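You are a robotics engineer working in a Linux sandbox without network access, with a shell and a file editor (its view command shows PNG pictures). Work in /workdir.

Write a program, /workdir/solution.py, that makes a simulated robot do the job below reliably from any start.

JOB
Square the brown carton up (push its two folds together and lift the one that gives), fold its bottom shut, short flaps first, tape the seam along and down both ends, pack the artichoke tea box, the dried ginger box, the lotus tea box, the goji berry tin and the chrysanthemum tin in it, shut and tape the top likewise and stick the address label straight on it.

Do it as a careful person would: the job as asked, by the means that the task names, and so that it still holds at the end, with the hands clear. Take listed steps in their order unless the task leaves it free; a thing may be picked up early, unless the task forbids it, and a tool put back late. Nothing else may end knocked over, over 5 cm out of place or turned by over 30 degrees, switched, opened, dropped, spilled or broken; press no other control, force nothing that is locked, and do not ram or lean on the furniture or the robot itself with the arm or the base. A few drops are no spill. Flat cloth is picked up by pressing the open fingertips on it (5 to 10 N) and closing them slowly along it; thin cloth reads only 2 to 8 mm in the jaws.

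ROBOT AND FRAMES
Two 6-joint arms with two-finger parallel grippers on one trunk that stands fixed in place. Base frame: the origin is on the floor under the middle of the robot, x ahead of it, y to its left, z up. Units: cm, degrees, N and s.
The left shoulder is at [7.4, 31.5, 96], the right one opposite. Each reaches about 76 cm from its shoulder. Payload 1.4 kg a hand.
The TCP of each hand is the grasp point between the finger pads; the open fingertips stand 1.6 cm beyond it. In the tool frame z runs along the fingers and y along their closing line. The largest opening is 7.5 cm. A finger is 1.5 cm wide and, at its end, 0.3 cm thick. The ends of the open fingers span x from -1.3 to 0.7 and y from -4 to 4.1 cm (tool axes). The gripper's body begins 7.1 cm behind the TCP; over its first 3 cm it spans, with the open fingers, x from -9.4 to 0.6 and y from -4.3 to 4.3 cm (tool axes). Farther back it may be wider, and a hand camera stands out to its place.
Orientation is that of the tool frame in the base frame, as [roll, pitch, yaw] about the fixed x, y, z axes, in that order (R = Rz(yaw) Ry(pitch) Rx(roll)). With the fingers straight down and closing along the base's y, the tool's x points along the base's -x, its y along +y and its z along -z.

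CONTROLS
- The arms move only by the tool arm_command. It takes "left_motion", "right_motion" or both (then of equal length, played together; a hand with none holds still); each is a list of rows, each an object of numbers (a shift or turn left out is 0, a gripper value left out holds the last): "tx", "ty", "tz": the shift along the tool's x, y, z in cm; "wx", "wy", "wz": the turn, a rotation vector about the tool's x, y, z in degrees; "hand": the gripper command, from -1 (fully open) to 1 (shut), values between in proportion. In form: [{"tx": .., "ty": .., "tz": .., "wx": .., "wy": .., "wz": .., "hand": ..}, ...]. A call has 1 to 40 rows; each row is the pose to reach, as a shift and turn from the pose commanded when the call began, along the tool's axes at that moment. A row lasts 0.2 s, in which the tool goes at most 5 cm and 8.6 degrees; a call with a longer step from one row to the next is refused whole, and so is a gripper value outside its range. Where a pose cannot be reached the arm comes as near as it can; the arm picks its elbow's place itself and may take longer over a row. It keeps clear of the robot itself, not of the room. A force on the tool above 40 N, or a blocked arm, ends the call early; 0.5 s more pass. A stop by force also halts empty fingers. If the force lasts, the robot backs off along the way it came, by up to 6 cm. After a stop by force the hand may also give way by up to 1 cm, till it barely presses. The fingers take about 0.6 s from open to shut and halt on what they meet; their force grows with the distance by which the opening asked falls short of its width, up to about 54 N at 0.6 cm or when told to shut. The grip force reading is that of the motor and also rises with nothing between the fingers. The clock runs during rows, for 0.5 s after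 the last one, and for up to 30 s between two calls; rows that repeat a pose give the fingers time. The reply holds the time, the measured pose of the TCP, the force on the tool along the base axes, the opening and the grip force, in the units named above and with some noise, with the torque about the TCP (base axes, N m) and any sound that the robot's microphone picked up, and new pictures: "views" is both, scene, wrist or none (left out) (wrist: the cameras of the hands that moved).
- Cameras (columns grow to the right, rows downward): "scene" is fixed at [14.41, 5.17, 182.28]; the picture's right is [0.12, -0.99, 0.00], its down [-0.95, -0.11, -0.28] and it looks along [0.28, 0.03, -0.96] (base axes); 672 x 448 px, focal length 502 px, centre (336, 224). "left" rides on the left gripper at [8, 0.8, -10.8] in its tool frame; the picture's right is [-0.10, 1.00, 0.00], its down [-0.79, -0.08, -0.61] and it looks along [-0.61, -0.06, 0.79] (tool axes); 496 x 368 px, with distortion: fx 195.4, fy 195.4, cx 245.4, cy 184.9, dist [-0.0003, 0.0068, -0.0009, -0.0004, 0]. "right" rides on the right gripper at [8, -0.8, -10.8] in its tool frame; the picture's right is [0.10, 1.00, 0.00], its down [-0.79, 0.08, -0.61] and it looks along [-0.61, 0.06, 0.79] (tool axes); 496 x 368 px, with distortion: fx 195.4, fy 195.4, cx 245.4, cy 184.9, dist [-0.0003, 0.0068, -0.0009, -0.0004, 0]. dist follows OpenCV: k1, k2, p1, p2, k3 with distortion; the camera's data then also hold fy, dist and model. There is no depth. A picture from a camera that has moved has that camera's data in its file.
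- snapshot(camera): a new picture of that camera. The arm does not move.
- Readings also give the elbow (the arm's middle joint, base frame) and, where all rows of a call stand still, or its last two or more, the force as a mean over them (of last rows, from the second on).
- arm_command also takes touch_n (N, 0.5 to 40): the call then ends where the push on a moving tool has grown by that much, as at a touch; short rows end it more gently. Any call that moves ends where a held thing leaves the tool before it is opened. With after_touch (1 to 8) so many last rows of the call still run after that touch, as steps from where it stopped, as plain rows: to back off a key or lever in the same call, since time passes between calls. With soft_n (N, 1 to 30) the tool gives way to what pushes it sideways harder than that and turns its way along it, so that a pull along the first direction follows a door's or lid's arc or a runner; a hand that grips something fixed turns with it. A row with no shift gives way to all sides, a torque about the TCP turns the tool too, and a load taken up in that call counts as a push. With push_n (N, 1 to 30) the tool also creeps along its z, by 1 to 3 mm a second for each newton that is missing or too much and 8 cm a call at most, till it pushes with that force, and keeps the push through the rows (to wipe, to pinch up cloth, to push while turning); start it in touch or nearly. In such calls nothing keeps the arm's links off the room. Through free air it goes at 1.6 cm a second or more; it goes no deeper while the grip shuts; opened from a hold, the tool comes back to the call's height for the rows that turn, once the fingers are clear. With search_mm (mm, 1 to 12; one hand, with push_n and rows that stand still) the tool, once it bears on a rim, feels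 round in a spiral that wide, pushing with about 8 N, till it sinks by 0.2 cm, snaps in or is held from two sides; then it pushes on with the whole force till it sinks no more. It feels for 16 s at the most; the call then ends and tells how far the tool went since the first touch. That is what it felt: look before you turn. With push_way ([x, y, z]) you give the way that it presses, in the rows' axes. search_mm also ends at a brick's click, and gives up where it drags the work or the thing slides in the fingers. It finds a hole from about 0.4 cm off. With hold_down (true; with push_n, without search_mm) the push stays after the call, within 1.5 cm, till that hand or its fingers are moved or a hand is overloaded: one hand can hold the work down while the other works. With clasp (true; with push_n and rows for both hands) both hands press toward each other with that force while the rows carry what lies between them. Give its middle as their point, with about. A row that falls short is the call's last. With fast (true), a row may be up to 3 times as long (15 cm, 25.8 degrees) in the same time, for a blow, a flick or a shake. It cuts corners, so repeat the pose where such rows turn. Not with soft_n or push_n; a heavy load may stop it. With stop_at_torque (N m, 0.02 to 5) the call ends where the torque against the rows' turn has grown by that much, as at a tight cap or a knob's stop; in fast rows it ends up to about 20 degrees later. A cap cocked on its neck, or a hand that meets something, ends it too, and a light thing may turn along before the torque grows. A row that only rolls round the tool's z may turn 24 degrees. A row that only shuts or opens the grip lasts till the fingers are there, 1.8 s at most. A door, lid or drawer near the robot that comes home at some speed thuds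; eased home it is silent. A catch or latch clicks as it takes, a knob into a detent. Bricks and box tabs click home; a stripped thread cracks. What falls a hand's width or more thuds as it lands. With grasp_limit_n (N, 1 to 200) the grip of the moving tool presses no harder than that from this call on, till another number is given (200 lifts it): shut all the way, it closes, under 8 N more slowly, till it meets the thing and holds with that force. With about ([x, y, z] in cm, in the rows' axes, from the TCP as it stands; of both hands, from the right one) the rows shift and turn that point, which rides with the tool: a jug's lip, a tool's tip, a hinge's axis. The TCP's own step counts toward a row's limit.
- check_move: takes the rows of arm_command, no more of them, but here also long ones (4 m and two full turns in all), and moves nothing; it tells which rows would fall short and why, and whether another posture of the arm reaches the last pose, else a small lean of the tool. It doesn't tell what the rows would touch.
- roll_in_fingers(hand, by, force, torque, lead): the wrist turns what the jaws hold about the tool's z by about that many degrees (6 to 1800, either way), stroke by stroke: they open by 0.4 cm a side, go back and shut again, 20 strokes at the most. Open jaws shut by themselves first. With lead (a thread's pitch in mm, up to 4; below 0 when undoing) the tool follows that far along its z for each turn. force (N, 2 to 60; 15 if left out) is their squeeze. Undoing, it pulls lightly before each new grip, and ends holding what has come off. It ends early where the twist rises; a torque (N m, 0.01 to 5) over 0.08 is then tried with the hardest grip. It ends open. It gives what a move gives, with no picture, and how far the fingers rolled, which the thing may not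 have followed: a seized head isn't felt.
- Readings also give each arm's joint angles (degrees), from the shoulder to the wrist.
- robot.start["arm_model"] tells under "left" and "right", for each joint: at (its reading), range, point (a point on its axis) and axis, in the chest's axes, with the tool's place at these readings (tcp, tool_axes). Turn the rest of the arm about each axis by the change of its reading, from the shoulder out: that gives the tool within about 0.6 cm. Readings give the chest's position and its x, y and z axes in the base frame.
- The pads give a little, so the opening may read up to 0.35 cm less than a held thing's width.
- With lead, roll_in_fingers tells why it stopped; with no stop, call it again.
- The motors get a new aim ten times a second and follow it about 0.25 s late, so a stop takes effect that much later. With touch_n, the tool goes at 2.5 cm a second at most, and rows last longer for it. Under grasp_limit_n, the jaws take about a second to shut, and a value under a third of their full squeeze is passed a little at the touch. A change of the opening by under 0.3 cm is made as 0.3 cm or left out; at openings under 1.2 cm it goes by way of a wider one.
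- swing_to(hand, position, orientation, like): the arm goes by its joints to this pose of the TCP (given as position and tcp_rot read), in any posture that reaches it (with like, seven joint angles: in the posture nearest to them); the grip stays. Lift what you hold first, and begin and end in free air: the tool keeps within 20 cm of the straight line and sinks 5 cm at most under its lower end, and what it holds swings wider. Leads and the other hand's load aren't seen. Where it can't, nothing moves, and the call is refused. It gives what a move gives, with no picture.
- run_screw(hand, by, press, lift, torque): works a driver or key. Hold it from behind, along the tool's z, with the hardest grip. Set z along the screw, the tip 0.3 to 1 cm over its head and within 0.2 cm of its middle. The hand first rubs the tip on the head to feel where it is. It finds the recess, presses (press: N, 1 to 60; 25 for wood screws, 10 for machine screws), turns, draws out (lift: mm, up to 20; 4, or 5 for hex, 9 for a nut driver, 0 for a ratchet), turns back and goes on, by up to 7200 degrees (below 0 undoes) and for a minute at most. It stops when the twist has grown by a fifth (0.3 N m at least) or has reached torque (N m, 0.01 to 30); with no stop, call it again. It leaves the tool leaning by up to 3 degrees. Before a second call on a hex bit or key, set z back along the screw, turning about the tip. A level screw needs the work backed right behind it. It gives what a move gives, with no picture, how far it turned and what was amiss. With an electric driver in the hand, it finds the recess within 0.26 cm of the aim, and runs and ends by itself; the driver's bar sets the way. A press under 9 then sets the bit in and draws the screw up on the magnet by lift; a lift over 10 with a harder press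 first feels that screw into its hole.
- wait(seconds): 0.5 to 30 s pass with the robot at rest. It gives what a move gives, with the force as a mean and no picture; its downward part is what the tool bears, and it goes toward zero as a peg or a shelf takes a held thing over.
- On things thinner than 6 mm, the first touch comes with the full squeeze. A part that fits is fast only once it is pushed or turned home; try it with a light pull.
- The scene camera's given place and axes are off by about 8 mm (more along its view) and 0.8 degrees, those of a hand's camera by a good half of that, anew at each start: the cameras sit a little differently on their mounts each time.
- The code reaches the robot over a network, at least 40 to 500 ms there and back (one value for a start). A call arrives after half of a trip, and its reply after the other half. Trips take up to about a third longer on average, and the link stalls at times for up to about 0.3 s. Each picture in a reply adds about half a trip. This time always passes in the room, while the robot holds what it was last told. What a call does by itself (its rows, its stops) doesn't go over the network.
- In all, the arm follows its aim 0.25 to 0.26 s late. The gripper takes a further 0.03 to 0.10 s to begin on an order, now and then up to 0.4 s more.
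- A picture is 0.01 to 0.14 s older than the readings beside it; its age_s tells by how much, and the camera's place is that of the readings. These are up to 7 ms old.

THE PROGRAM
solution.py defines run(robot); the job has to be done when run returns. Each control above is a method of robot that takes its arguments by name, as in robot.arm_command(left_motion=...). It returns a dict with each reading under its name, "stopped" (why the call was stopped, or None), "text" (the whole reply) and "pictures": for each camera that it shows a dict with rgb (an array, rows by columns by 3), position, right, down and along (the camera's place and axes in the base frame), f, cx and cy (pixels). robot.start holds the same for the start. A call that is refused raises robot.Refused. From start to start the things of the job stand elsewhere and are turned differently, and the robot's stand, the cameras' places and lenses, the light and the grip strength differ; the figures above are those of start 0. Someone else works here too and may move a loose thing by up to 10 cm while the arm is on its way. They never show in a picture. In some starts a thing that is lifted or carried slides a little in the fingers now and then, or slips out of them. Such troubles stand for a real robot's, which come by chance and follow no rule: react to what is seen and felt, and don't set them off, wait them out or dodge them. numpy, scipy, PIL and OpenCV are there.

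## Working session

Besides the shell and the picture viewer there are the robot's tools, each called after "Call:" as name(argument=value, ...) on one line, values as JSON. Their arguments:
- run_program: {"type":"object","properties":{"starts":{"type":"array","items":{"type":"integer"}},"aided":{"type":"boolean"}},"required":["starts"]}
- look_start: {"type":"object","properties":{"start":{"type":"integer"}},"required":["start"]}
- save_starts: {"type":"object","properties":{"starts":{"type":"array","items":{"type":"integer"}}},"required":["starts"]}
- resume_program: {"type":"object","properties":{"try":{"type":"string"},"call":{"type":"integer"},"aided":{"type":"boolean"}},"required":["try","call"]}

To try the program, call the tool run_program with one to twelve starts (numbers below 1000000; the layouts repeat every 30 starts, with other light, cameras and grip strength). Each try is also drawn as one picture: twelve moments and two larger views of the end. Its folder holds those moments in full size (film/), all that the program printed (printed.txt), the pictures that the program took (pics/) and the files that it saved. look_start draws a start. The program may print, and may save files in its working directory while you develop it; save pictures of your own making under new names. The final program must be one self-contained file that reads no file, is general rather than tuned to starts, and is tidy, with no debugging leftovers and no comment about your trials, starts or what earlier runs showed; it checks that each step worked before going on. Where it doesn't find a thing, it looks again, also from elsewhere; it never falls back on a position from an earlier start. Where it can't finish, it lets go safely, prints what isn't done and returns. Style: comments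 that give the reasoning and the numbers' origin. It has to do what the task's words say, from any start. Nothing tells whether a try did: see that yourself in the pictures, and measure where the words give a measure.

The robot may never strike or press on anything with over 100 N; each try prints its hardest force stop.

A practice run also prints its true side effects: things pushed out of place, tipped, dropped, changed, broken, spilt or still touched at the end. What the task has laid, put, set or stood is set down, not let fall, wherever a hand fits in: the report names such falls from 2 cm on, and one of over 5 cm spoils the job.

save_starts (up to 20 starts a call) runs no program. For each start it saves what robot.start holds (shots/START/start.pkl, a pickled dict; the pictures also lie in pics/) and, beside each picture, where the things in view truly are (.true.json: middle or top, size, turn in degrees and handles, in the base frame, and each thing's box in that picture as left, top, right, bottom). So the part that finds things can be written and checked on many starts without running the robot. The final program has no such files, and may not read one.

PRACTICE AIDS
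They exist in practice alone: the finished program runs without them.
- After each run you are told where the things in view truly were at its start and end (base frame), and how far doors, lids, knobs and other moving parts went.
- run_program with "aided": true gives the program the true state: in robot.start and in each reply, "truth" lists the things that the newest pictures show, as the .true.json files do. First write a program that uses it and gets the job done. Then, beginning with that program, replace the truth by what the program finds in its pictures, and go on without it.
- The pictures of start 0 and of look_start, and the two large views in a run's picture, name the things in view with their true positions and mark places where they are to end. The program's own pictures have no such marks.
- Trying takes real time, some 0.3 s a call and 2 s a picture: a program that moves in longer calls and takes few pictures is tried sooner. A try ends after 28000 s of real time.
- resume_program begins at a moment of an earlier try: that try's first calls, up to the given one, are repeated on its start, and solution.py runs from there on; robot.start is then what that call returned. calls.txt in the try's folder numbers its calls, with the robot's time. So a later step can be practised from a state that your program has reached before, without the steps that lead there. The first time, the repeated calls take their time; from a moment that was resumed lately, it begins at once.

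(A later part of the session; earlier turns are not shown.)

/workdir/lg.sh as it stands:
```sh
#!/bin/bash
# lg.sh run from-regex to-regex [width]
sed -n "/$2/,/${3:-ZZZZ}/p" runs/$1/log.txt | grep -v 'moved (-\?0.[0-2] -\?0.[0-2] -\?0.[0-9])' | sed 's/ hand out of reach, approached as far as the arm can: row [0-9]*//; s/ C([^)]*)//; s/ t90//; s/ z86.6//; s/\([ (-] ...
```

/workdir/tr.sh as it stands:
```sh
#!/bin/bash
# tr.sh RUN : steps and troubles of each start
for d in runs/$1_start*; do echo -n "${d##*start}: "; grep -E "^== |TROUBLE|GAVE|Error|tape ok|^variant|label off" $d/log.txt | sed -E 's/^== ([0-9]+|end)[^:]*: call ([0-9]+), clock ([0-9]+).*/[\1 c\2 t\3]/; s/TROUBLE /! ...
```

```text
truly, at the start (base frame, cm): brown carton middle [33.2, 0.4, 74.2], turned -82.0 degrees; artichoke tea box middle [55.2, 30.5, 76.8], turned -88.0 degrees; brown carton inside top [28.8, -0.2, 81.8], turned -82.0 degrees; dried ginger box middle [47.8, 30.3, 76.8], turned -88.0 degrees; lotus tea box middle [40.4, 30.1, 76.8], turned -88.0 degrees; goji berry tin middle [53.3, 19.7, 76.8], turned -88.0 degrees; chrysanthemum tin middle [43.3, 19.4, 76.8], turned -88.0 degrees; address label middle [46.9, -31.6, 81.5], turned -98.0 degrees; red tape gun middle [29.3, 29.0, 76.9], turned -90.0 degrees; brown carton front bottom flap middle [24.4, -0.8, 74.2], turned to 0.0 degrees (shut 90.0, open 0.0); brown carton left bottom flap middle [24.3, 2.7, 74.8], turned to 0.0 degrees (shut 90.0, open 0.0); brown carton left wall middle [32.7, 3.9, 74.8], turned to 2.0 degrees (shut 90.0, open 0.0); brown carton back bottom flap middle [26.5, -15.7, 75.1], turned to 0.0 degrees (shut 90.0, open 0.0); brown carton back wall middle [35.3, -14.4, 75.1], turned to 178.0 degrees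 (shut 90.0, open 0.0); brown carton left top flap middle [41.1, 5.1, 74.8], turned to 0.0 degrees (shut 90.0, open 0.0); brown carton front top flap middle [42.0, 1.6, 74.2], turned to 0.0 degrees (shut 90.0, open 0.0)
truly, at the end (base frame, cm): brown carton middle [45.5, -0.4, 79.3], turned -115.0 degrees; address label middle [41.4, 2.0, 84.6], turned -24.0 degrees; red tape gun middle [29.5, 28.8, 76.9], turned -89.0 degrees; label feeder middle [49.4, -32.0, 77.7], turned -98.0 degrees; brown carton left top flap middle [41.6, 9.5, 84.1], turned to 90.0 degrees (shut 90.0, open 0.0); brown carton left wall middle [43.2, 13.0, 79.5], turned to 90.2 degrees (shut 90.0, open 0.0); brown carton right wall middle [33.8, -7.3, 79.2], turned to 90.2 degrees (shut 90.0, open 0.0); herb order board middle [48.4, 25.7, 74.4], turned -89.0 degrees; brown carton back top flap middle [35.0, 4.5, 84.4], turned to 90.2 degrees (shut 90.0, open 0.0); brown carton right top flap middle [35.4, -3.9, 84.0], turned to 90.0 degrees (shut 90.0, open 0.0); brown carton back wall middle [31.6, 6.1, 79.4], turned to 89.8 degrees (shut 90.0, open 0.0); brown carton front top flap middle [42.0, 1.2, 84.4], turned to 90.3 degrees (shut 90.0, open 0.0); water cooler cool paddle middle [54.4, 59.5, 80.1], turned to -0.0 degrees (shut 0.0, open 22.0)
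truly, parts that move: brown carton front bottom flap turns from 90 (shut) to 0 (open) degrees: 0 at the start, -1 to 90.3 on the way, 90 at the end; brown carton left bottom flap turns from 90 (shut) to 0 (open) degrees: 0 at the start, 0 to 126.6 on the way, 89.7 at the end; brown carton left wall turns from 90 (shut) to 0 (open) degrees: 2 at the start, 2 to 119.3 on the way, 90.2 at the end; brown carton back bottom flap turns from 90 (shut) to 0 (open) degrees: 0 at the start, -21.3 to 90.3 on the way, 90 at the end; brown carton back wall turns from 90 (shut) to 0 (open) degrees: 178 at the start, 45 to 178 on the way, 89.8 at the end; brown carton left top flap turns from 90 (shut) to 0 (open) degrees: 0 at the start, -3.7 to 127.9 on the way, 90 at the end; brown carton front top flap turns from 90 (shut) to 0 (open) degrees: 0 at the start, -18.3 to 90.3 on the way, 90.3 at the end; brown carton back top flap turns from 90 (shut) to 0 (open) degrees: 0 at the start, -1 to 90.3 on the way, 90.2 at the end

start 155: the program ran to its end; ended at 914 s after 457 calls; force stops 0; side effects: none; picture: runs/059_start155/film.png
truly, at the start (base frame, cm): brown carton middle [38.2, 3.7, 74.2], turned -80.0 degrees; artichoke tea box middle [60.0, 36.5, 76.8], turned -90.0 degrees; brown carton inside top [33.8, 2.9, 81.8], turned -80.0 degrees; dried ginger box middle [52.6, 36.5, 76.8], turned -90.0 degrees; lotus tea box middle [45.2, 36.5, 76.8], turned -90.0 degrees; goji berry tin middle [57.8, 25.7, 76.8], turned -90.0 degrees; chrysanthemum tin middle [47.8, 25.7, 76.8], turned -90.0 degrees; address label middle [49.2, -30.4, 81.5], turned -70.0 degrees; label feeder middle [51.6, -29.5, 77.7], turned -70.0 degrees; brown carton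 right bottom flap middle [32.9, -16.0, 74.4], turned to -0.0 degrees (shut 90.0, open 0.0); brown carton back bottom flap middle [32.0, -12.6, 75.1], turned to 0.0 degrees (shut 90.0, open 0.0); brown carton right wall middle [41.3, -14.6, 74.4], turned to 2.0 degrees (shut 90.0, open 0.0); red tape gun middle [34.3, 34.0, 76.9], turned -90.0 degrees; brown carton back wall middle [40.7, -11.1, 75.1], turned to 178.0 degrees (shut 90.0, open 0.0); water cooler cool paddle middle [59.4, 64.5, 80.1], turned to -0.0 degrees (shut 0.0, open 22.0); brown carton back top flap middle [49.5, -9.6, 75.1], turned to 0.0 degrees (shut 90.0, open 0.0)
truly, at the end (base frame, cm): brown carton middle [46.9, 3.1, 79.2], turned -116.0 degrees; address label middle [43.2, 5.7, 84.5], turned -27.0 degrees; red tape gun middle [35.3, 34.7, 76.9], turned -89.0 degrees; brown carton left top flap middle [43.3, 13.4, 83.9], turned to 90.0 degrees (shut 90.0, open 0.0); brown carton back top flap middle [36.9, 8.8, 84.3], turned to 90.2 degrees (shut 90.0, open 0.0); brown carton left wall middle [45.2, 16.8, 79.2], turned to 92.4 degrees (shut 90.0, open 0.0); brown carton back wall middle [33.5, 10.5, 79.2], turned to 87.6 degrees (shut 90.0, open 0.0); label feeder middle [51.6, -29.5, 77.7], turned -70.0 degrees; herb order board middle [52.8, 31.5, 74.4], turned -90.0 degrees; brown carton front top flap middle [43.5, 4.8, 84.3], turned to 90.3 degrees (shut 90.0, open 0.0); brown carton right top flap middle [37.1, 0.1, 83.9], turned to 90.0 degrees (shut 90.0, open 0.0); brown carton right wall middle [35.2, -3.3, 79.2], turned to 92.4 degrees (shut 90.0, open 0.0)
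truly, parts that move: brown carton right bottom flap turns from 90 (shut) to 0 (open) degrees: -0 at the start, -0.2 to 130.4 on the way, 89.7 at the end; brown carton back bottom flap turns from 90 (shut) to 0 (open) degrees: 0 at the start, -20.7 to 90.3 on the way, 90 at the end; brown carton right wall turns from 90 (shut) to 0 (open) degrees: 2 at the start, 2 to 135 on the way, 92.4 at the end; brown carton back wall turns from 90 (shut) to 0 (open) degrees: 178 at the start, 45 to 178 on the way, 87.6 at the end; water cooler cool paddle turns from 0 (shut) to 22 (open) degrees: -0 at the start, -0 to -0 on the way, -0 at the end; brown carton back top flap turns from 90 (shut) to 0 (open) degrees: 0 at the start, -0.9 to 90.3 on the way, 90.2 at the end; brown carton left bottom flap turns from 90 (shut) to 0 (open) degrees: 0 at the start, 0 to 127 on the way, 89.7 at the end; brown carton left wall turns from 90 (shut) to 0 (open) degrees: 2 at the start, 2 to 118.3 on the way, 92.4 at the end

start 156: the program ran to its end; ended at 828 s after 515 calls; force stops 0; side effects: none; picture: runs/059_start156/film.png
truly, at the start (base frame, cm): brown carton middle [35.6, 7.3, 74.2], turned -83.0 degrees; artichoke tea box middle [55.0, 41.5, 76.8], turned -90.0 degrees; brown carton inside top [31.1, 6.8, 81.8], turned -83.0 degrees; dried ginger box middle [47.6, 41.5, 76.8], turned -90.0 degrees; lotus tea box middle [40.2, 41.5, 76.8], turned -90.0 degrees; goji berry tin middle [52.8, 30.7, 76.8], turned -90.0 degrees; chrysanthemum tin middle [42.8, 30.7, 76.8], turned -90.0 degrees; address label middle [45.5, -26.2, 81.5], turned -78.0 degrees; brown carton back bottom flap middle [28.5, -8.6, 75.1], turned to 0.0 degrees (shut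 90.0, open 0.0); brown carton front bottom flap middle [26.7, 6.3, 74.2], turned to 0.0 degrees (shut 90.0, open 0.0); brown carton left bottom flap middle [26.7, 9.8, 74.8], turned to 0.0 degrees (shut 90.0, open 0.0); brown carton back wall middle [37.3, -7.6, 75.1], turned to 178.0 degrees (shut 90.0, open 0.0); brown carton left wall middle [35.2, 10.8, 74.8], turned to 2.0 degrees (shut 90.0, open 0.0); brown carton back top flap middle [46.2, -6.5, 75.1], turned to 0.0 degrees (shut 90.0, open 0.0); brown carton front top flap middle [44.4, 8.3, 74.2], turned to 0.0 degrees (shut 90.0, open 0.0); red tape gun middle [28.6, 40.5, 76.9], turned -91.0 degrees
truly, at the end (base frame, cm): brown carton middle [47.0, -0.8, 79.2], turned -113.0 degrees; address label middle [42.7, 1.7, 84.5], turned -22.0 degrees; red tape gun middle [29.3, 40.9, 76.9], turned -91.0 degrees; herb order board middle [47.8, 36.5, 74.4], turned -90.0 degrees; label feeder middle [48.1, -25.6, 77.7], turned -77.0 degrees; brown carton left top flap middle [42.7, 9.3, 83.9], turned to 90.0 degrees (shut 90.0, open 0.0); brown carton left wall middle [44.3, 12.8, 79.2], turned to 92.4 degrees (shut 90.0, open 0.0); brown carton right wall middle [35.7, -7.9, 79.2], turned to 92.4 degrees (shut 90.0, open 0.0); brown carton back top flap middle [36.6, 4.2, 84.3], turned to 90.2 degrees (shut 90.0, open 0.0); brown carton right top flap middle [37.3, -4.4, 83.9], turned to 90.0 degrees (shut 90.0, open 0.0); brown carton back wall middle [33.0, 5.7, 79.2], turned to 87.6 degrees (shut 90.0, open 0.0); brown carton front top flap middle [43.4, 0.7, 84.3], turned to 90.3 degrees (shut 90.0, open 0.0)
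truly, parts that move: brown carton back bottom flap turns from 90 (shut) to 0 (open) degrees: 0 at the start, -21.3 to 90.3 on the way, 90 at the end; brown carton front bottom flap turns from 90 (shut) to 0 (open) degrees: 0 at the start, -0.6 to 90.3 on the way, 90 at the end; brown carton left bottom flap turns from 90 (shut) to 0 (open) degrees: 0 at the start, 0 to 131.3 on the way, 89.7 at the end; brown carton back wall turns from 90 (shut) to 0 (open) degrees: 178 at the start, 45 to 178 on the way, 87.6 at the end; brown carton left wall turns from 90 (shut) to 0 (open) degrees: 2 at the start, 2 to 111 on the way, 92.4 at the end; brown carton back top flap turns from 90 (shut) to 0 (open) degrees: 0 at the start, -0.2 to 90.3 on the way, 90.2 at the end; brown carton front top flap turns from 90 (shut) to 0 (open) degrees: 0 at the start, -19.5 to 90.3 on the way, 90.3 at the end; brown carton left top flap turns from 90 (shut) to 0 (open) degrees: 0 at the start, -3.3 to 126.2 on the way, 90 at the end

start 157: the program ran to its end; ended at 811 s after 488 calls; force stops 0; side effects: none; picture: runs/059_start157/film.png
truly, at the start (base frame, cm): brown carton middle [31.1, 0.5, 74.2], turned -84.0 degrees; artichoke tea box middle [55.0, 31.5, 76.8], turned -90.0 degrees; brown carton inside top [26.6, 0.0, 81.8], turned -84.0 degrees; dried ginger box middle [47.6, 31.5, 76.8], turned -90.0 degrees; lotus tea box middle [40.2, 31.5, 76.8], turned -90.0 degrees; goji berry tin middle [52.8, 20.7, 76.8], turned -90.0 degrees; chrysanthemum tin middle [42.8, 20.7, 76.8], turned -90.0 degrees; address label middle [41.8, -35.3, 81.5], turned -66.0 degrees; red tape gun middle [28.5, 29.1, 76.9], turned -89.0 degrees; brown carton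 front bottom flap middle [22.2, -0.5, 74.2], turned to 0.0 degrees (shut 90.0, open 0.0); brown carton left wall middle [30.7, 4.0, 74.8], turned to 2.0 degrees (shut 90.0, open 0.0); brown carton left bottom flap middle [22.3, 3.1, 74.8], turned to 0.0 degrees (shut 90.0, open 0.0); brown carton back wall middle [32.6, -14.4, 75.1], turned to 178.0 degrees (shut 90.0, open 0.0); herb order board middle [47.8, 26.5, 74.4], turned -90.0 degrees; brown carton back bottom flap middle [23.8, -15.4, 75.1], turned to 0.0 degrees (shut 90.0, open 0.0); brown carton left top flap middle [39.2, 4.9, 74.8], turned to 0.0 degrees (shut 90.0, open 0.0)
truly, at the end (base frame, cm): brown carton middle [45.6, -0.6, 79.2], turned -112.0 degrees; address label middle [41.7, 1.4, 84.6], turned -26.0 degrees; red tape gun middle [29.1, 30.0, 76.9], turned -91.0 degrees; label feeder middle [44.2, -34.3, 77.7], turned -67.0 degrees; brown carton left top flap middle [41.2, 9.4, 83.9], turned to 90.0 degrees (shut 90.0, open 0.0); herb order board middle [47.8, 26.7, 74.4], turned -91.0 degrees; brown carton left wall middle [42.7, 12.9, 79.2], turned to 92.4 degrees (shut 90.0, open 0.0); brown carton right wall middle [34.4, -7.9, 79.2], turned to 92.4 degrees (shut 90.0, open 0.0); brown carton back top flap middle [35.1, 4.3, 84.3], turned to 90.2 degrees (shut 90.0, open 0.0); brown carton right top flap middle [36.0, -4.4, 83.9], turned to 90.0 degrees (shut 90.0, open 0.0); brown carton back wall middle [31.6, 5.7, 79.2], turned to 87.6 degrees (shut 90.0, open 0.0); water cooler cool paddle middle [54.4, 59.5, 80.1], turned to -0.0 degrees (shut 0.0, open 22.0); brown carton front top flap middle [42.0, 0.8, 84.3], turned to 90.3 degrees (shut 90.0, open 0.0)
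truly, parts that move: brown carton front bottom flap turns from 90 (shut) to 0 (open) degrees: 0 at the start, -2.4 to 90.3 on the way, 90 at the end; brown carton left wall turns from 90 (shut) to 0 (open) degrees: 2 at the start, 2 to 135 on the way, 92.4 at the end; brown carton left bottom flap turns from 90 (shut) to 0 (open) degrees: 0 at the start, 0 to 129.5 on the way, 89.7 at the end; brown carton back wall turns from 90 (shut) to 0 (open) degrees: 178 at the start, 45 to 178 on the way, 87.6 at the end; brown carton back bottom flap turns from 90 (shut) to 0 (open) degrees: 0 at the start, -20.1 to 90.3 on the way, 90 at the end; brown carton left top flap turns from 90 (shut) to 0 (open) degrees: 0 at the start, -3.8 to 126.2 on the way, 90 at the end; brown carton back top flap turns from 90 (shut) to 0 (open) degrees: 0 at the start, -0.7 to 90.3 on the way, 90.2 at the end; brown carton right bottom flap turns from 90 (shut) to 0 (open) degrees: -0 at the start, -1.4 to 131.8 on the way, 89.7 at the end

start 158: the program ran to its end; ended at 932 s after 506 calls; force stops 0; side effects: none; picture: runs/059_start158/film.png
truly, at the start (base frame, cm): brown carton middle [46.8, 6.0, 74.2], turned -90.0 degrees; artichoke tea box middle [65.0, 36.5, 76.8], turned -90.0 degrees; brown carton inside top [42.3, 6.0, 81.8], turned -90.0 degrees; dried ginger box middle [57.6, 36.5, 76.8], turned -90.0 degrees; lotus tea box middle [50.2, 36.5, 76.8], turned -90.0 degrees; goji berry tin middle [62.8, 25.7, 76.8], turned -90.0 degrees; chrysanthemum tin middle [52.8, 25.7, 76.8], turned -90.0 degrees; address label middle [56.0, -27.0, 81.5], turned -74.0 degrees; red tape gun middle [39.3, 34.0, 76.9], turned -90.0 degrees; brown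 carton back bottom flap middle [37.9, -9.0, 75.1], turned to 0.0 degrees (shut 90.0, open 0.0); brown carton front bottom flap middle [37.9, 6.0, 74.2], turned to 0.0 degrees (shut 90.0, open 0.0); brown carton left bottom flap middle [38.3, 9.5, 74.8], turned to 0.0 degrees (shut 90.0, open 0.0); brown carton back wall middle [46.8, -9.0, 75.1], turned to 178.0 degrees (shut 90.0, open 0.0); brown carton left wall middle [46.8, 9.5, 74.8], turned to 2.0 degrees (shut 90.0, open 0.0); herb order board middle [57.8, 31.5, 74.4], turned -90.0 degrees; brown carton back top flap middle [55.7, -9.0, 75.1], turned to 0.0 degrees (shut 90.0, open 0.0)
truly, at the end (base frame, cm): brown carton middle [50.5, -1.1, 79.2], turned -122.0 degrees; address label middle [46.6, 1.6, 84.5], turned -31.0 degrees; red tape gun middle [39.9, 34.2, 76.9], turned -89.0 degrees; brown carton back top flap middle [40.7, 5.0, 84.3], turned to 90.2 degrees (shut 90.0, open 0.0); brown carton back wall middle [37.4, 7.1, 79.2], turned to 90.2 degrees (shut 90.0, open 0.0); brown carton left top flap middle [47.9, 9.2, 83.9], turned to 90.0 degrees (shut 90.0, open 0.0); brown carton right wall middle [38.0, -6.5, 79.2], turned to 89.8 degrees (shut 90.0, open 0.0); brown carton right top flap middle [40.0, -3.3, 83.9], turned to 90.0 degrees (shut 90.0, open 0.0); brown carton left wall middle [49.9, 12.5, 79.2], turned to 89.8 degrees (shut 90.0, open 0.0); label feeder middle [58.5, -26.3, 77.7], turned -74.0 degrees; herb order board middle [57.8, 31.5, 74.4], turned -90.0 degrees; brown carton front top flap middle [47.2, 1.0, 84.3], turned to 90.3 degrees (shut 90.0, open 0.0)
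truly, parts that move: brown carton back bottom flap turns from 90 (shut) to 0 (open) degrees: 0 at the start, -20.9 to 90.3 on the way, 90 at the end; brown carton front bottom flap turns from 90 (shut) to 0 (open) degrees: 0 at the start, -2.7 to 90.3 on the way, 90 at the end; brown carton left bottom flap turns from 90 (shut) to 0 (open) degrees: 0 at the start, 0 to 130.2 on the way, 89.7 at the end; brown carton back wall turns from 90 (shut) to 0 (open) degrees: 178 at the start, 45 to 178 on the way, 90.2 at the end; brown carton left wall turns from 90 (shut) to 0 (open) degrees: 2 at the start, 2 to 119.2 on the way, 89.8 at the end; brown carton back top flap turns from 90 (shut) to 0 (open) degrees: 0 at the start, -1.8 to 90.3 on the way, 90.2 at the end; brown carton right bottom flap turns from 90 (shut) to 0 (open) degrees: -0 at the start, -1 to 130.1 on the way, 89.7 at the end; brown carton right wall turns from 90 (shut) to 0 (open) degrees: 2 at the start, 2 to 135 on the way, 89.8 at the end

start 159: the program ran to its end; ended at 550 s after 331 calls; force stops 0; side effects: none; picture: runs/059_start159/film.png
truly, at the start (base frame, cm): brown carton middle [42.3, -1.0, 74.2], turned -78.0 degrees; artichoke tea box middle [65.0, 31.5, 76.8], turned -90.0 degrees; brown carton inside top [38.0, -1.9, 81.8], turned -78.0 degrees; dried ginger box middle [57.6, 31.5, 76.8], turned -90.0 degrees; lotus tea box middle [50.2, 31.5, 76.8], turned -90.0 degrees; goji berry tin middle [62.8, 20.7, 76.8], turned -90.0 degrees; chrysanthemum tin middle [52.8, 20.7, 76.8], turned -90.0 degrees; address label middle [55.1, -32.7, 81.5], turned -81.0 degrees; red tape gun middle [39.3, 29.0, 76.9], turned -90.0 degrees; brown carton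 left bottom flap middle [33.3, 0.7, 74.8], turned to 0.0 degrees (shut 90.0, open 0.0); brown carton left wall middle [41.6, 2.5, 74.8], turned to 2.0 degrees (shut 90.0, open 0.0); herb order board middle [57.8, 26.5, 74.4], turned -90.0 degrees; brown carton right bottom flap middle [37.8, -20.8, 74.4], turned to -0.0 degrees (shut 90.0, open 0.0); brown carton front bottom flap middle [33.6, -2.8, 74.2], turned to 0.0 degrees (shut 90.0, open 0.0); brown carton left top flap middle [49.9, 4.2, 74.8], turned to 0.0 degrees (shut 90.0, open 0.0); brown carton back bottom flap middle [36.7, -17.5, 75.1], turned to 0.0 degrees (shut 90.0, open 0.0)
truly, at the end (base frame, cm): brown carton middle [48.3, -2.5, 79.2], turned -123.0 degrees; artichoke tea box middle [65.0, 31.5, 76.8], turned -90.0 degrees; dried ginger box middle [57.6, 31.5, 76.8], turned -90.0 degrees; lotus tea box middle [50.2, 31.5, 76.8], turned -90.0 degrees; goji berry tin middle [62.8, 20.7, 76.8], turned -90.0 degrees; chrysanthemum tin middle [52.8, 20.7, 76.8], turned -90.0 degrees; address label middle [55.1, -32.7, 81.5], turned -81.0 degrees; red tape gun middle [39.4, 29.7, 76.9], turned -93.0 degrees; brown carton right top flap middle [35.7, -7.8, 87.7], turned to -0.0 degrees (shut 90.0, open 0.0); brown carton back top flap middle [35.3, 5.5, 88.1], turned to 0.3 degrees (shut 90.0, open 0.0); brown carton left top flap middle [47.9, 10.8, 87.7], turned to 1.2 degrees (shut 90.0, open 0.0); brown carton right wall middle [35.6, -7.8, 79.2], turned to 88.1 degrees (shut 90.0, open 0.0); brown carton back wall middle [35.3, 5.5, 79.2], turned to 91.9 degrees (shut 90.0, open 0.0); brown carton left wall middle [47.9, 10.9, 79.2], turned to 88.1 degrees (shut 90.0, open 0.0); label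 feeder middle [57.6, -32.3, 77.7], turned -81.0 degrees; brown carton front top flap middle [48.6, -2.7, 88.1], turned to -5.2 degrees (shut 90.0, open 0.0)
truly, parts that move: brown carton left bottom flap turns from 90 (shut) to 0 (open) degrees: 0 at the start, 0 to 130.2 on the way, 89.9 at the end; brown carton left wall turns from 90 (shut) to 0 (open) degrees: 2 at the start, 2 to 114.3 on the way, 88.1 at the end; brown carton right bottom flap turns from 90 (shut) to 0 (open) degrees: -0 at the start, -0 to 128.4 on the way, 89.9 at the end; brown carton front bottom flap turns from 90 (shut) to 0 (open) degrees: 0 at the start, -0.1 to 90.3 on the way, 90.2 at the end; brown carton left top flap turns from 90 (shut) to 0 (open) degrees: 0 at the start, 0 to 3.2 on the way, 1.2 at the end; brown carton back bottom flap turns from 90 (shut) to 0 (open) degrees: 0 at the start, -22 to 90.3 on the way, 90.2 at the end; brown carton right wall turns from 90 (shut) to 0 (open) degrees: 2 at the start, 2 to 135 on the way, 88.1 at the end; brown carton back wall turns from 90 (shut) to 0 (open) degrees: 178 at the start, 45 to 178 on the way, 91.9 at the end

start 160: the program ran to its end; ended at 947 s after 612 calls; force stops 0; side effects: none; picture: runs/059_start160/film.png
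truly, at the start (base frame, cm): brown carton middle [46.8, 6.0, 74.2], turned -90.0 degrees; artichoke tea box middle [65.0, 36.5, 76.8], turned -90.0 degrees; brown carton inside top [42.3, 6.0, 81.8], turned -90.0 degrees; dried ginger box middle [57.6, 36.5, 76.8], turned -90.0 degrees; lotus tea box middle [50.2, 36.5, 76.8], turned -90.0 degrees; goji berry tin middle [62.8, 25.7, 76.8], turned -90.0 degrees; chrysanthemum tin middle [52.8, 25.7, 76.8], turned -90.0 degrees; address label middle [57.7, -26.5, 81.5], turned -90.0 degrees; brown carton back bottom flap middle [37.9, -9.0, 75.1], turned to 0.0 degrees (shut 90.0, open 0.0); brown carton front bottom flap middle [37.9, 6.0, 74.2], turned to 0.0 degrees (shut 90.0, open 0.0); brown carton left bottom flap middle [38.3, 9.5, 74.8], turned to 0.0 degrees (shut 90.0, open 0.0); brown carton back wall middle [46.8, -9.0, 75.1], turned to 178.0 degrees (shut 90.0, open 0.0); brown carton left wall middle [46.8, 9.5, 74.8], turned to 2.0 degrees (shut 90.0, open 0.0); brown carton back top flap middle [55.7, -9.0, 75.1], turned to 0.0 degrees (shut 90.0, open 0.0); brown carton front top flap middle [55.7, 6.0, 74.2], turned to 0.0 degrees (shut 90.0, open 0.0); brown carton left top flap middle [55.3, 9.5, 74.8], turned to 0.0 degrees (shut 90.0, open 0.0)
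truly, at the end (base frame, cm): brown carton middle [50.3, 1.4, 79.2], turned -122.0 degrees; address label middle [46.4, 4.1, 84.5], turned -31.0 degrees; red tape gun middle [39.7, 34.2, 76.9], turned -90.0 degrees; brown carton back top flap middle [40.3, 7.4, 84.3], turned to 90.2 degrees (shut 90.0, open 0.0); brown carton back wall middle [37.1, 9.4, 79.2], turned to 90.5 degrees (shut 90.0, open 0.0); brown carton left top flap middle [47.5, 11.7, 83.9], turned to 90.0 degrees (shut 90.0, open 0.0); brown carton left wall middle [49.5, 14.9, 79.2], turned to 89.5 degrees (shut 90.0, open 0.0); brown carton right wall middle [37.8, -4.1, 79.2], turned to 89.5 degrees (shut 90.0, open 0.0); brown carton right top flap middle [39.8, -0.9, 83.9], turned to 90.0 degrees (shut 90.0, open 0.0); herb order board middle [57.8, 31.5, 74.4], turned -90.0 degrees; brown carton front top flap middle [47.0, 3.4, 84.3], turned to 90.3 degrees (shut 90.0, open 0.0); label feeder middle [60.3, -26.5, 77.7], turned -90.0 degrees
truly, parts that move: brown carton back bottom flap turns from 90 (shut) to 0 (open) degrees: 0 at the start, -19.9 to 90.3 on the way, 90 at the end; brown carton front bottom flap turns from 90 (shut) to 0 (open) degrees: 0 at the start, -2.5 to 90.3 on the way, 90 at the end; brown carton left bottom flap turns from 90 (shut) to 0 (open) degrees: 0 at the start, 0 to 127.9 on the way, 89.7 at the end; brown carton back wall turns from 90 (shut) to 0 (open) degrees: 178 at the start, 45 to 178 on the way, 90.5 at the end; brown carton left wall turns from 90 (shut) to 0 (open) degrees: 2 at the start, 2 to 95.5 on the way, 89.5 at the end; brown carton back top flap turns from 90 (shut) to 0 (open) degrees: 0 at the start, -0.4 to 90.3 on the way, 90.2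 at the end; brown carton front top flap turns from 90 (shut) to 0 (open) degrees: 0 at the start, -17.1 to 90.3 on the way, 90.3 at the end; brown carton left top flap turns from 90 (shut) to 0 (open) degrees: 0 at the start, -1.9 to 128.8 on the way, 90 at the end

start 161: the program ran to its end; ended at 920 s after 476 calls; force stops 0; side effects: none; picture: runs/059_start161/film.png
truly, at the start (base frame, cm): brown carton middle [44.3, 10.1, 74.2], turned -81.0 degrees; artichoke tea box middle [65.0, 41.5, 76.8], turned -90.0 degrees; brown carton inside top [39.9, 9.4, 81.8], turned -81.0 degrees; dried ginger box middle [57.6, 41.5, 76.8], turned -90.0 degrees; lotus tea box middle [50.2, 41.5, 76.8], turned -90.0 degrees; goji berry tin middle [62.8, 30.7, 76.8], turned -90.0 degrees; chrysanthemum tin middle [52.8, 30.7, 76.8], turned -90.0 degrees; address label middle [52.4, -26.5, 81.5], turned -69.0 degrees; red tape gun middle [39.3, 39.0, 76.9], turned -90.0 degrees; brown carton back bottom flap middle [37.9, -6.1, 75.1], turned to 0.0 degrees (shut 90.0, open 0.0); brown carton front bottom flap middle [35.5, 8.7, 74.2], turned to 0.0 degrees (shut 90.0, open 0.0); brown carton left bottom flap middle [35.4, 12.2, 74.8], turned to 0.0 degrees (shut 90.0, open 0.0); brown carton back wall middle [46.7, -4.7, 75.1], turned to 178.0 degrees (shut 90.0, open 0.0); brown carton left wall middle [43.8, 13.6, 74.8], turned to 2.0 degrees (shut 90.0, open 0.0); brown carton back top flap middle [55.5, -3.3, 75.1], turned to 0.0 degrees (shut 90.0, open 0.0); herb order board middle [57.8, 36.5, 74.4], turned -90.0 degrees
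truly, at the end (base frame, cm): brown carton middle [49.6, 2.8, 79.2], turned -119.0 degrees; address label middle [45.8, 5.2, 84.5], turned -29.0 degrees; red tape gun middle [39.6, 39.7, 76.9], turned -89.0 degrees; brown carton back top flap middle [39.9, 8.9, 84.3], turned to 90.2 degrees (shut 90.0, open 0.0); brown carton left top flap middle [46.5, 13.3, 83.9], turned to 90.0 degrees (shut 90.0, open 0.0); brown carton back wall middle [36.5, 10.8, 79.2], turned to 87.6 degrees (shut 90.0, open 0.0); brown carton left wall middle [48.5, 16.6, 79.2], turned to 92.4 degrees (shut 90.0, open 0.0); label feeder middle [54.8, -25.5, 77.7], turned -69.0 degrees; brown carton right wall middle [37.7, -3.0, 79.2], turned to 92.4 degrees (shut 90.0, open 0.0); brown carton right top flap middle [39.7, 0.2, 83.9], turned to 90.0 degrees (shut 90.0, open 0.0); herb order board middle [57.8, 36.5, 74.4], turned -90.0 degrees; brown carton front top flap middle [46.3, 4.6, 84.3], turned to 90.3 degrees (shut 90.0, open 0.0)
truly, parts that move: brown carton back bottom flap turns from 90 (shut) to 0 (open) degrees: 0 at the start, -21.3 to 90.3 on the way, 90 at the end; brown carton front bottom flap turns from 90 (shut) to 0 (open) degrees: 0 at the start, -0.8 to 90.3 on the way, 90 at the end; brown carton left bottom flap turns from 90 (shut) to 0 (open) degrees: 0 at the start, 0 to 129.1 on the way, 89.7 at the end; brown carton back wall turns from 90 (shut) to 0 (open) degrees: 178 at the start, 45 to 178 on the way, 87.6 at the end; brown carton left wall turns from 90 (shut) to 0 (open) degrees: 2 at the start, 2 to 106.9 on the way, 92.4 at the end; brown carton back top flap turns from 90 (shut) to 0 (open) degrees: 0 at the start, -0.6 to 90.3 on the way,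 90.2 at the end; brown carton left top flap turns from 90 (shut) to 0 (open) degrees: 0 at the start, -3.9 to 105.7 on the way, 90 at the end; brown carton right bottom flap turns from 90 (shut) to 0 (open) degrees: -0 at the start, -0 to 133.4 on the way, 89.7 at the end

start 162: the program ran to its end; ended at 812 s after 475 calls; force stops 0; side effects: none; picture: runs/059_start162/film.png
truly, at the start (base frame, cm): brown carton middle [46.8, 1.0, 74.2], turned -90.0 degrees; artichoke tea box middle [65.0, 31.5, 76.8], turned -90.0 degrees; brown carton inside top [42.3, 1.0, 81.8], turned -90.0 degrees; dried ginger box middle [57.6, 31.5, 76.8], turned -90.0 degrees; lotus tea box middle [50.2, 31.5, 76.8], turned -90.0 degrees; goji berry tin middle [62.8, 20.7, 76.8], turned -90.0 degrees; chrysanthemum tin middle [52.8, 20.7, 76.8], turned -90.0 degrees; address label middle [57.5, -30.8, 81.5], turned -84.0 degrees; brown carton back bottom flap middle [37.9, -14.0, 75.1], turned to 0.0 degrees (shut 90.0, open 0.0); brown carton front bottom flap middle [37.9, 1.0, 74.2], turned to 0.0 degrees (shut 90.0, open 0.0); brown carton left bottom flap middle [38.3, 4.6, 74.8], turned to 0.0 degrees (shut 90.0, open 0.0); brown carton back wall middle [46.8, -13.9, 75.1], turned to 178.0 degrees (shut 90.0, open 0.0); brown carton left wall middle [46.8, 4.6, 74.8], turned to 2.0 degrees (shut 90.0, open 0.0); brown carton back top flap middle [55.7, -13.9, 75.1], turned to 0.0 degrees (shut 90.0, open 0.0); brown carton front top flap middle [55.6, 1.1, 74.2], turned to 0.0 degrees (shut 90.0, open 0.0); brown carton left top flap middle [55.2, 4.6, 74.8], turned to 0.0 degrees (shut 90.0, open 0.0)
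truly, at the end (base frame, cm): brown carton middle [48.6, -3.8, 79.2], turned -125.0 degrees; address label middle [44.8, -0.8, 84.5], turned -35.0 degrees; red tape gun middle [39.8, 29.2, 76.9], turned -89.0 degrees; brown carton right wall middle [36.0, -8.3, 79.2], turned to 92.0 degrees (shut 90.0, open 0.0); brown carton right top flap middle [38.3, -5.2, 83.9], turned to 90.0 degrees (shut 90.0, open 0.0); brown carton back wall middle [36.3, 5.5, 79.2], turned to 88.0 degrees (shut 90.0, open 0.0); brown carton back top flap middle [39.4, 3.3, 84.3], turned to 90.2 degrees (shut 90.0, open 0.0); brown carton left top flap middle [46.6, 7.0, 83.9], turned to 90.0 degrees (shut 90.0, open 0.0); brown carton left wall middle [48.9, 10.0, 79.2], turned to 92.0 degrees (shut 90.0, open 0.0); label feeder middle [60.1, -30.6, 77.7], turned -84.0 degrees; herb order board middle [57.8, 26.5, 74.4], turned -90.0 degrees; brown carton front top flap middle [45.5, -1.6, 84.3], turned to 90.3 degrees (shut 90.0, open 0.0)
truly, parts that move: brown carton back bottom flap turns from 90 (shut) to 0 (open) degrees: 0 at the start, -21.1 to 90.3 on the way, 90.2 at the end; brown carton front bottom flap turns from 90 (shut) to 0 (open) degrees: 0 at the start, -0.1 to 90.3 on the way, 90 at the end; brown carton left bottom flap turns from 90 (shut) to 0 (open) degrees: 0 at the start, 0 to 126.5 on the way, 89.7 at the end; brown carton back wall turns from 90 (shut) to 0 (open) degrees: 178 at the start, 45 to 178 on the way, 88 at the end; brown carton left wall turns from 90 (shut) to 0 (open) degrees: 2 at the start, 2 to 121.2 on the way, 92 at the end; brown carton back top flap turns from 90 (shut) to 0 (open) degrees: 0 at the start, -0.5 to 90.3 on the way,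 90.2 at the end; brown carton front top flap turns from 90 (shut) to 0 (open) degrees: 0 at the start, -18.2 to 90.3 on the way, 90.3 at the end; brown carton left top flap turns from 90 (shut) to 0 (open) degrees: 0 at the start, -3.6 to 127.2 on the way, 90 at the end
```

```bash
cd /workdir; ./tr.sh 059 | sed -E 's/\[([0-9]+) c[0-9]+ t[0-9]+\]/\1/g; s/2 3 4 5 6/2-6/' | cut -c1-520; grep -c "TACK AGAIN" runs/059*/log.txt | tr '\n' ' ' | sed 's/runs.059_start//g; s/.log.txt//g'; echo; ./lg.sh 059_start159 "== 6" | cut -c1-200 | head -60
```

```text
151: 2-6 7 8 9 10 11 12 13 14 15 label off 1.0 crooked 3.3 True [end c467 t905] 
152: 2-6 7 8 9 10 11 12 13 !roller has left its way !roller has left its way !roller has left its way 14 15 label off 0.1 crooked 2.2 True [end c576 t1099] 
154: 2-6 7 8 9 !dried ginger box has slipped out 10 11 12 13 14 15 label off 0.5 crooked 0.7 True [end c477 t799] 
155: 2-6 7 8 9 10 11 12 13 14 15 label off 0.3 crooked 0.1 True [end c457 t914] 
156: 2-6 7 8 9 10 11 12 13 14 15 label off 0.4 crooked 0.6 True [end c515 t828] 
157: 2-6 7 8 9 10 11 12 13 14 15 label off 0.2 crooked 3.8 True [end c488 t811] 
158: 2-6 7 8 9 10 11 12 13 14 15 label off 0.2 crooked 0.9 True [end c506 t932] 
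159: 2-6 7 !an arm cannot get where it has to go !an arm cannot get where it has to go !an arm cannot get where it has to go !an arm cannot get where it has to go !an arm cannot get where it has to go GAVE UP an arm cannot get where it has to go clock 546 
160: 2 3 !an arm cannot get where it has to go !an arm cannot get where it has to go 4 5 6 7 8 9 10 11 12 13 14 15 label off 0.3 crooked 0.1 True [end c612 t947] 
161: 2-6 7 8 9 10 11 12 13 14 15 label off 0.1 crooked 0.5 True [end c476 t920] 
162: 2-6 7 8 9 10 11 12 13 14 15 label off 0.2 crooked 0.4 True [end c475 t812] 
173: 2-6 7 8 9 10 11 12 13 14 15 label off 0.4 crooked 2.7 True [end c505 t790] 
151:0 152:0 154:0 155:0 156:0 157:0 158:0 159:0 160:0 161:0 162:0 173:0 
== 6 standing it upright: call 240, clock 413, cpu 55.0
place (43.0 .8 -34.5) ease 1.9
244  see carton q0.70/264  (51.5 -4.5 -17.8) sh90 f[3,2,-1,-1] D(-.6 .1 -.2) t180 
247 pinch |r(.3 .5 1.4) w0.26 D(.1 .5 -1.2) t172 ftf=-19
place (41.3 1.4 -34.9) ease 1.0
  clear (-17.0 .0) was (-16.5 .5)
248 hang |r(-.1 -.3 -.5) w0.26 D(-8.1 1.1 -18.2) t103 (-22.0 28.9 2.9) y16 t0 ftf=-10
249 down |r(-.7 .5 .7) w0.26 D(-3.5 .7 -16.2) 
254  see carton q0.68/288  (42.3 1.1 -33.2) sh90 f[2,2,-6,-1] D(-.7 .2 .2) ftf=-5
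== 7 packing: call 255, clock 440, cpu 58.6
grasp dried ginger box [200  -5] ease -2.0
   >> 257  left (row 12: joint 4, 6 at its end (1 is at the shoulder); short by 2.5 cm and 8.0 degrees)
   >> 260  left (row 1: joint 6 at its end (1 is at the shoulder); short by 2.2 cm and 5.0 degrees)
   >> 263  left (row 1: joint 6 at its end (1 is at the shoulder); short by 3.0 cm and 5.0 degrees)
TROUBLE an arm cannot get where it has to go
271  see carton q0.62/245 0/6 (42.4 1.5 -33.3) sh91 f[2,3,-8,-3] D(-.5 -.2 .3) ftf=-5
grasp dried ginger box [200   0] ease -2.3
   >> 273  left (row 11: joint 6 at its end (1 is at the shoulder); short by .8 cm and 3.0 degrees)
   >> 274  left (row 2: joint 6 at its end (1 is at the shoulder); short by 1.2 cm and 2.0 degrees)
   >> 276  left (row 1: joint 6 at its end (1 is at the shoulder); short by 1.6 cm and 5.0 degrees)
   >> 279  left (row 1: joint 6 at its end (1 is at the shoulder); short by 2.3 cm and 5.0 degrees)
TROUBLE an arm cannot get where it has to go
287  see carton q0.63/250 0/3 (42.4 1.4 -33.2) sh91 f[3,2,-8,-3] D(-.6 -.1 .2) ftf=-5
grasp dried ginger box [200   0] ease -2.3
   >> 289  left (row 11: joint 6 at its end (1 is at the shoulder); short by 1.0 cm and 3.0 degrees)
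   >> 290  left (row 2: joint 6 at its end (1 is at the shoulder); short by 1.1 cm and 2.0 degrees)
   >> 292  left (row 1: joint 6 at its end (1 is at the shoulder); short by 1.7 cm and 6.0 degrees)
   >> 295  left (row 1: joint 6 at its end (1 is at the shoulder); short by 2.4 cm and 5.0 degrees)
TROUBLE an arm cannot get where it has to go
303  see carton q0.64/247 1/3 (42.4 1.4 -33.2) sh92 f[3,2,-7,-3] D(-.6 -.1 .2) ftf=-5
grasp dried ginger box [200   0] ease -2.3
   >> 305  left (row 11: joint 6 at its end (1 is at the shoulder); short by 1.2 cm and 4.0 degrees)
   >> 306  left (row 2: joint 6 at its end (1 is at the shoulder); short by 1.3 cm and 1.0 degrees)
   >> 308  left (row 1: joint 6 at its end (1 is at the shoulder); short by 1.7 cm and 6.0 degrees)
   >> 311  left (row 1: joint 6 at its end (1 is at the shoulder); short by 2.6 cm and 6.0 degrees)
TROUBLE an arm cannot get where it has to go
319  see carton q0.63/247 1/3 (42.4 1.5 -33.3) sh92 f[3,3,-8,-4] D(-.5 -.1 .3) ftf=-5
grasp dried ginger box [200   0] ease -2.3
   >> 321  left (row 11: joint 6 at its end (1 is at the shoulder); short by 1.2 cm and 4.0 degrees)
   >> 322  left (row 2: joint 6 at its end (1 is at the shoulder); short by 1.3 cm and 2.0 degrees)
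   >> 324  left (row 1: joint 6 at its end (1 is at the shoulder); short by 1.7 cm and 6.0 degrees)
   >> 327  left (row 1: joint 6 at its end (1 is at the shoulder); short by 2.5 cm and 6.0 degrees)
TROUBLE an arm cannot get where it has to go
GAVE UP an arm cannot get where it has to go clock 546
```

```bash
cd /workdir; ./lg.sh 059_start159 "== 7" | cut -c1-220 | head -70
```

```text
== 7 packing: call 255, clock 440, cpu 58.6
grasp dried ginger box [200  -5] ease -2.0
   >> 257  left (row 12: joint 4, 6 at its end (1 is at the shoulder); short by 2.5 cm and 8.0 degrees)
   >> 260  left (row 1: joint 6 at its end (1 is at the shoulder); short by 2.2 cm and 5.0 degrees)
   >> 263  left (row 1: joint 6 at its end (1 is at the shoulder); short by 3.0 cm and 5.0 degrees)
TROUBLE an arm cannot get where it has to go
271  see carton q0.62/245 0/6 (42.4 1.5 -33.3) sh91 f[2,3,-8,-3] D(-.5 -.2 .3) ftf=-5
grasp dried ginger box [200   0] ease -2.3
   >> 273  left (row 11: joint 6 at its end (1 is at the shoulder); short by .8 cm and 3.0 degrees)
   >> 274  left (row 2: joint 6 at its end (1 is at the shoulder); short by 1.2 cm and 2.0 degrees)
   >> 276  left (row 1: joint 6 at its end (1 is at the shoulder); short by 1.6 cm and 5.0 degrees)
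   >> 279  left (row 1: joint 6 at its end (1 is at the shoulder); short by 2.3 cm and 5.0 degrees)
TROUBLE an arm cannot get where it has to go
287  see carton q0.63/250 0/3 (42.4 1.4 -33.2) sh91 f[3,2,-8,-3] D(-.6 -.1 .2) ftf=-5
grasp dried ginger box [200   0] ease -2.3
   >> 289  left (row 11: joint 6 at its end (1 is at the shoulder); short by 1.0 cm and 3.0 degrees)
   >> 290  left (row 2: joint 6 at its end (1 is at the shoulder); short by 1.1 cm and 2.0 degrees)
   >> 292  left (row 1: joint 6 at its end (1 is at the shoulder); short by 1.7 cm and 6.0 degrees)
   >> 295  left (row 1: joint 6 at its end (1 is at the shoulder); short by 2.4 cm and 5.0 degrees)
TROUBLE an arm cannot get where it has to go
303  see carton q0.64/247 1/3 (42.4 1.4 -33.2) sh92 f[3,2,-7,-3] D(-.6 -.1 .2) ftf=-5
grasp dried ginger box [200   0] ease -2.3
   >> 305  left (row 11: joint 6 at its end (1 is at the shoulder); short by 1.2 cm and 4.0 degrees)
   >> 306  left (row 2: joint 6 at its end (1 is at the shoulder); short by 1.3 cm and 1.0 degrees)
   >> 308  left (row 1: joint 6 at its end (1 is at the shoulder); short by 1.7 cm and 6.0 degrees)
   >> 311  left (row 1: joint 6 at its end (1 is at the shoulder); short by 2.6 cm and 6.0 degrees)
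TROUBLE an arm cannot get where it has to go
319  see carton q0.63/247 1/3 (42.4 1.5 -33.3) sh92 f[3,3,-8,-4] D(-.5 -.1 .3) ftf=-5
grasp dried ginger box [200   0] ease -2.3
   >> 321  left (row 11: joint 6 at its end (1 is at the shoulder); short by 1.2 cm and 4.0 degrees)
   >> 322  left (row 2: joint 6 at its end (1 is at the shoulder); short by 1.3 cm and 2.0 degrees)
   >> 324  left (row 1: joint 6 at its end (1 is at the shoulder); short by 1.7 cm and 6.0 degrees)
   >> 327  left (row 1: joint 6 at its end (1 is at the shoulder); short by 2.5 cm and 6.0 degrees)
TROUBLE an arm cannot get where it has to go
GAVE UP an arm cannot get where it has to go clock 546
```

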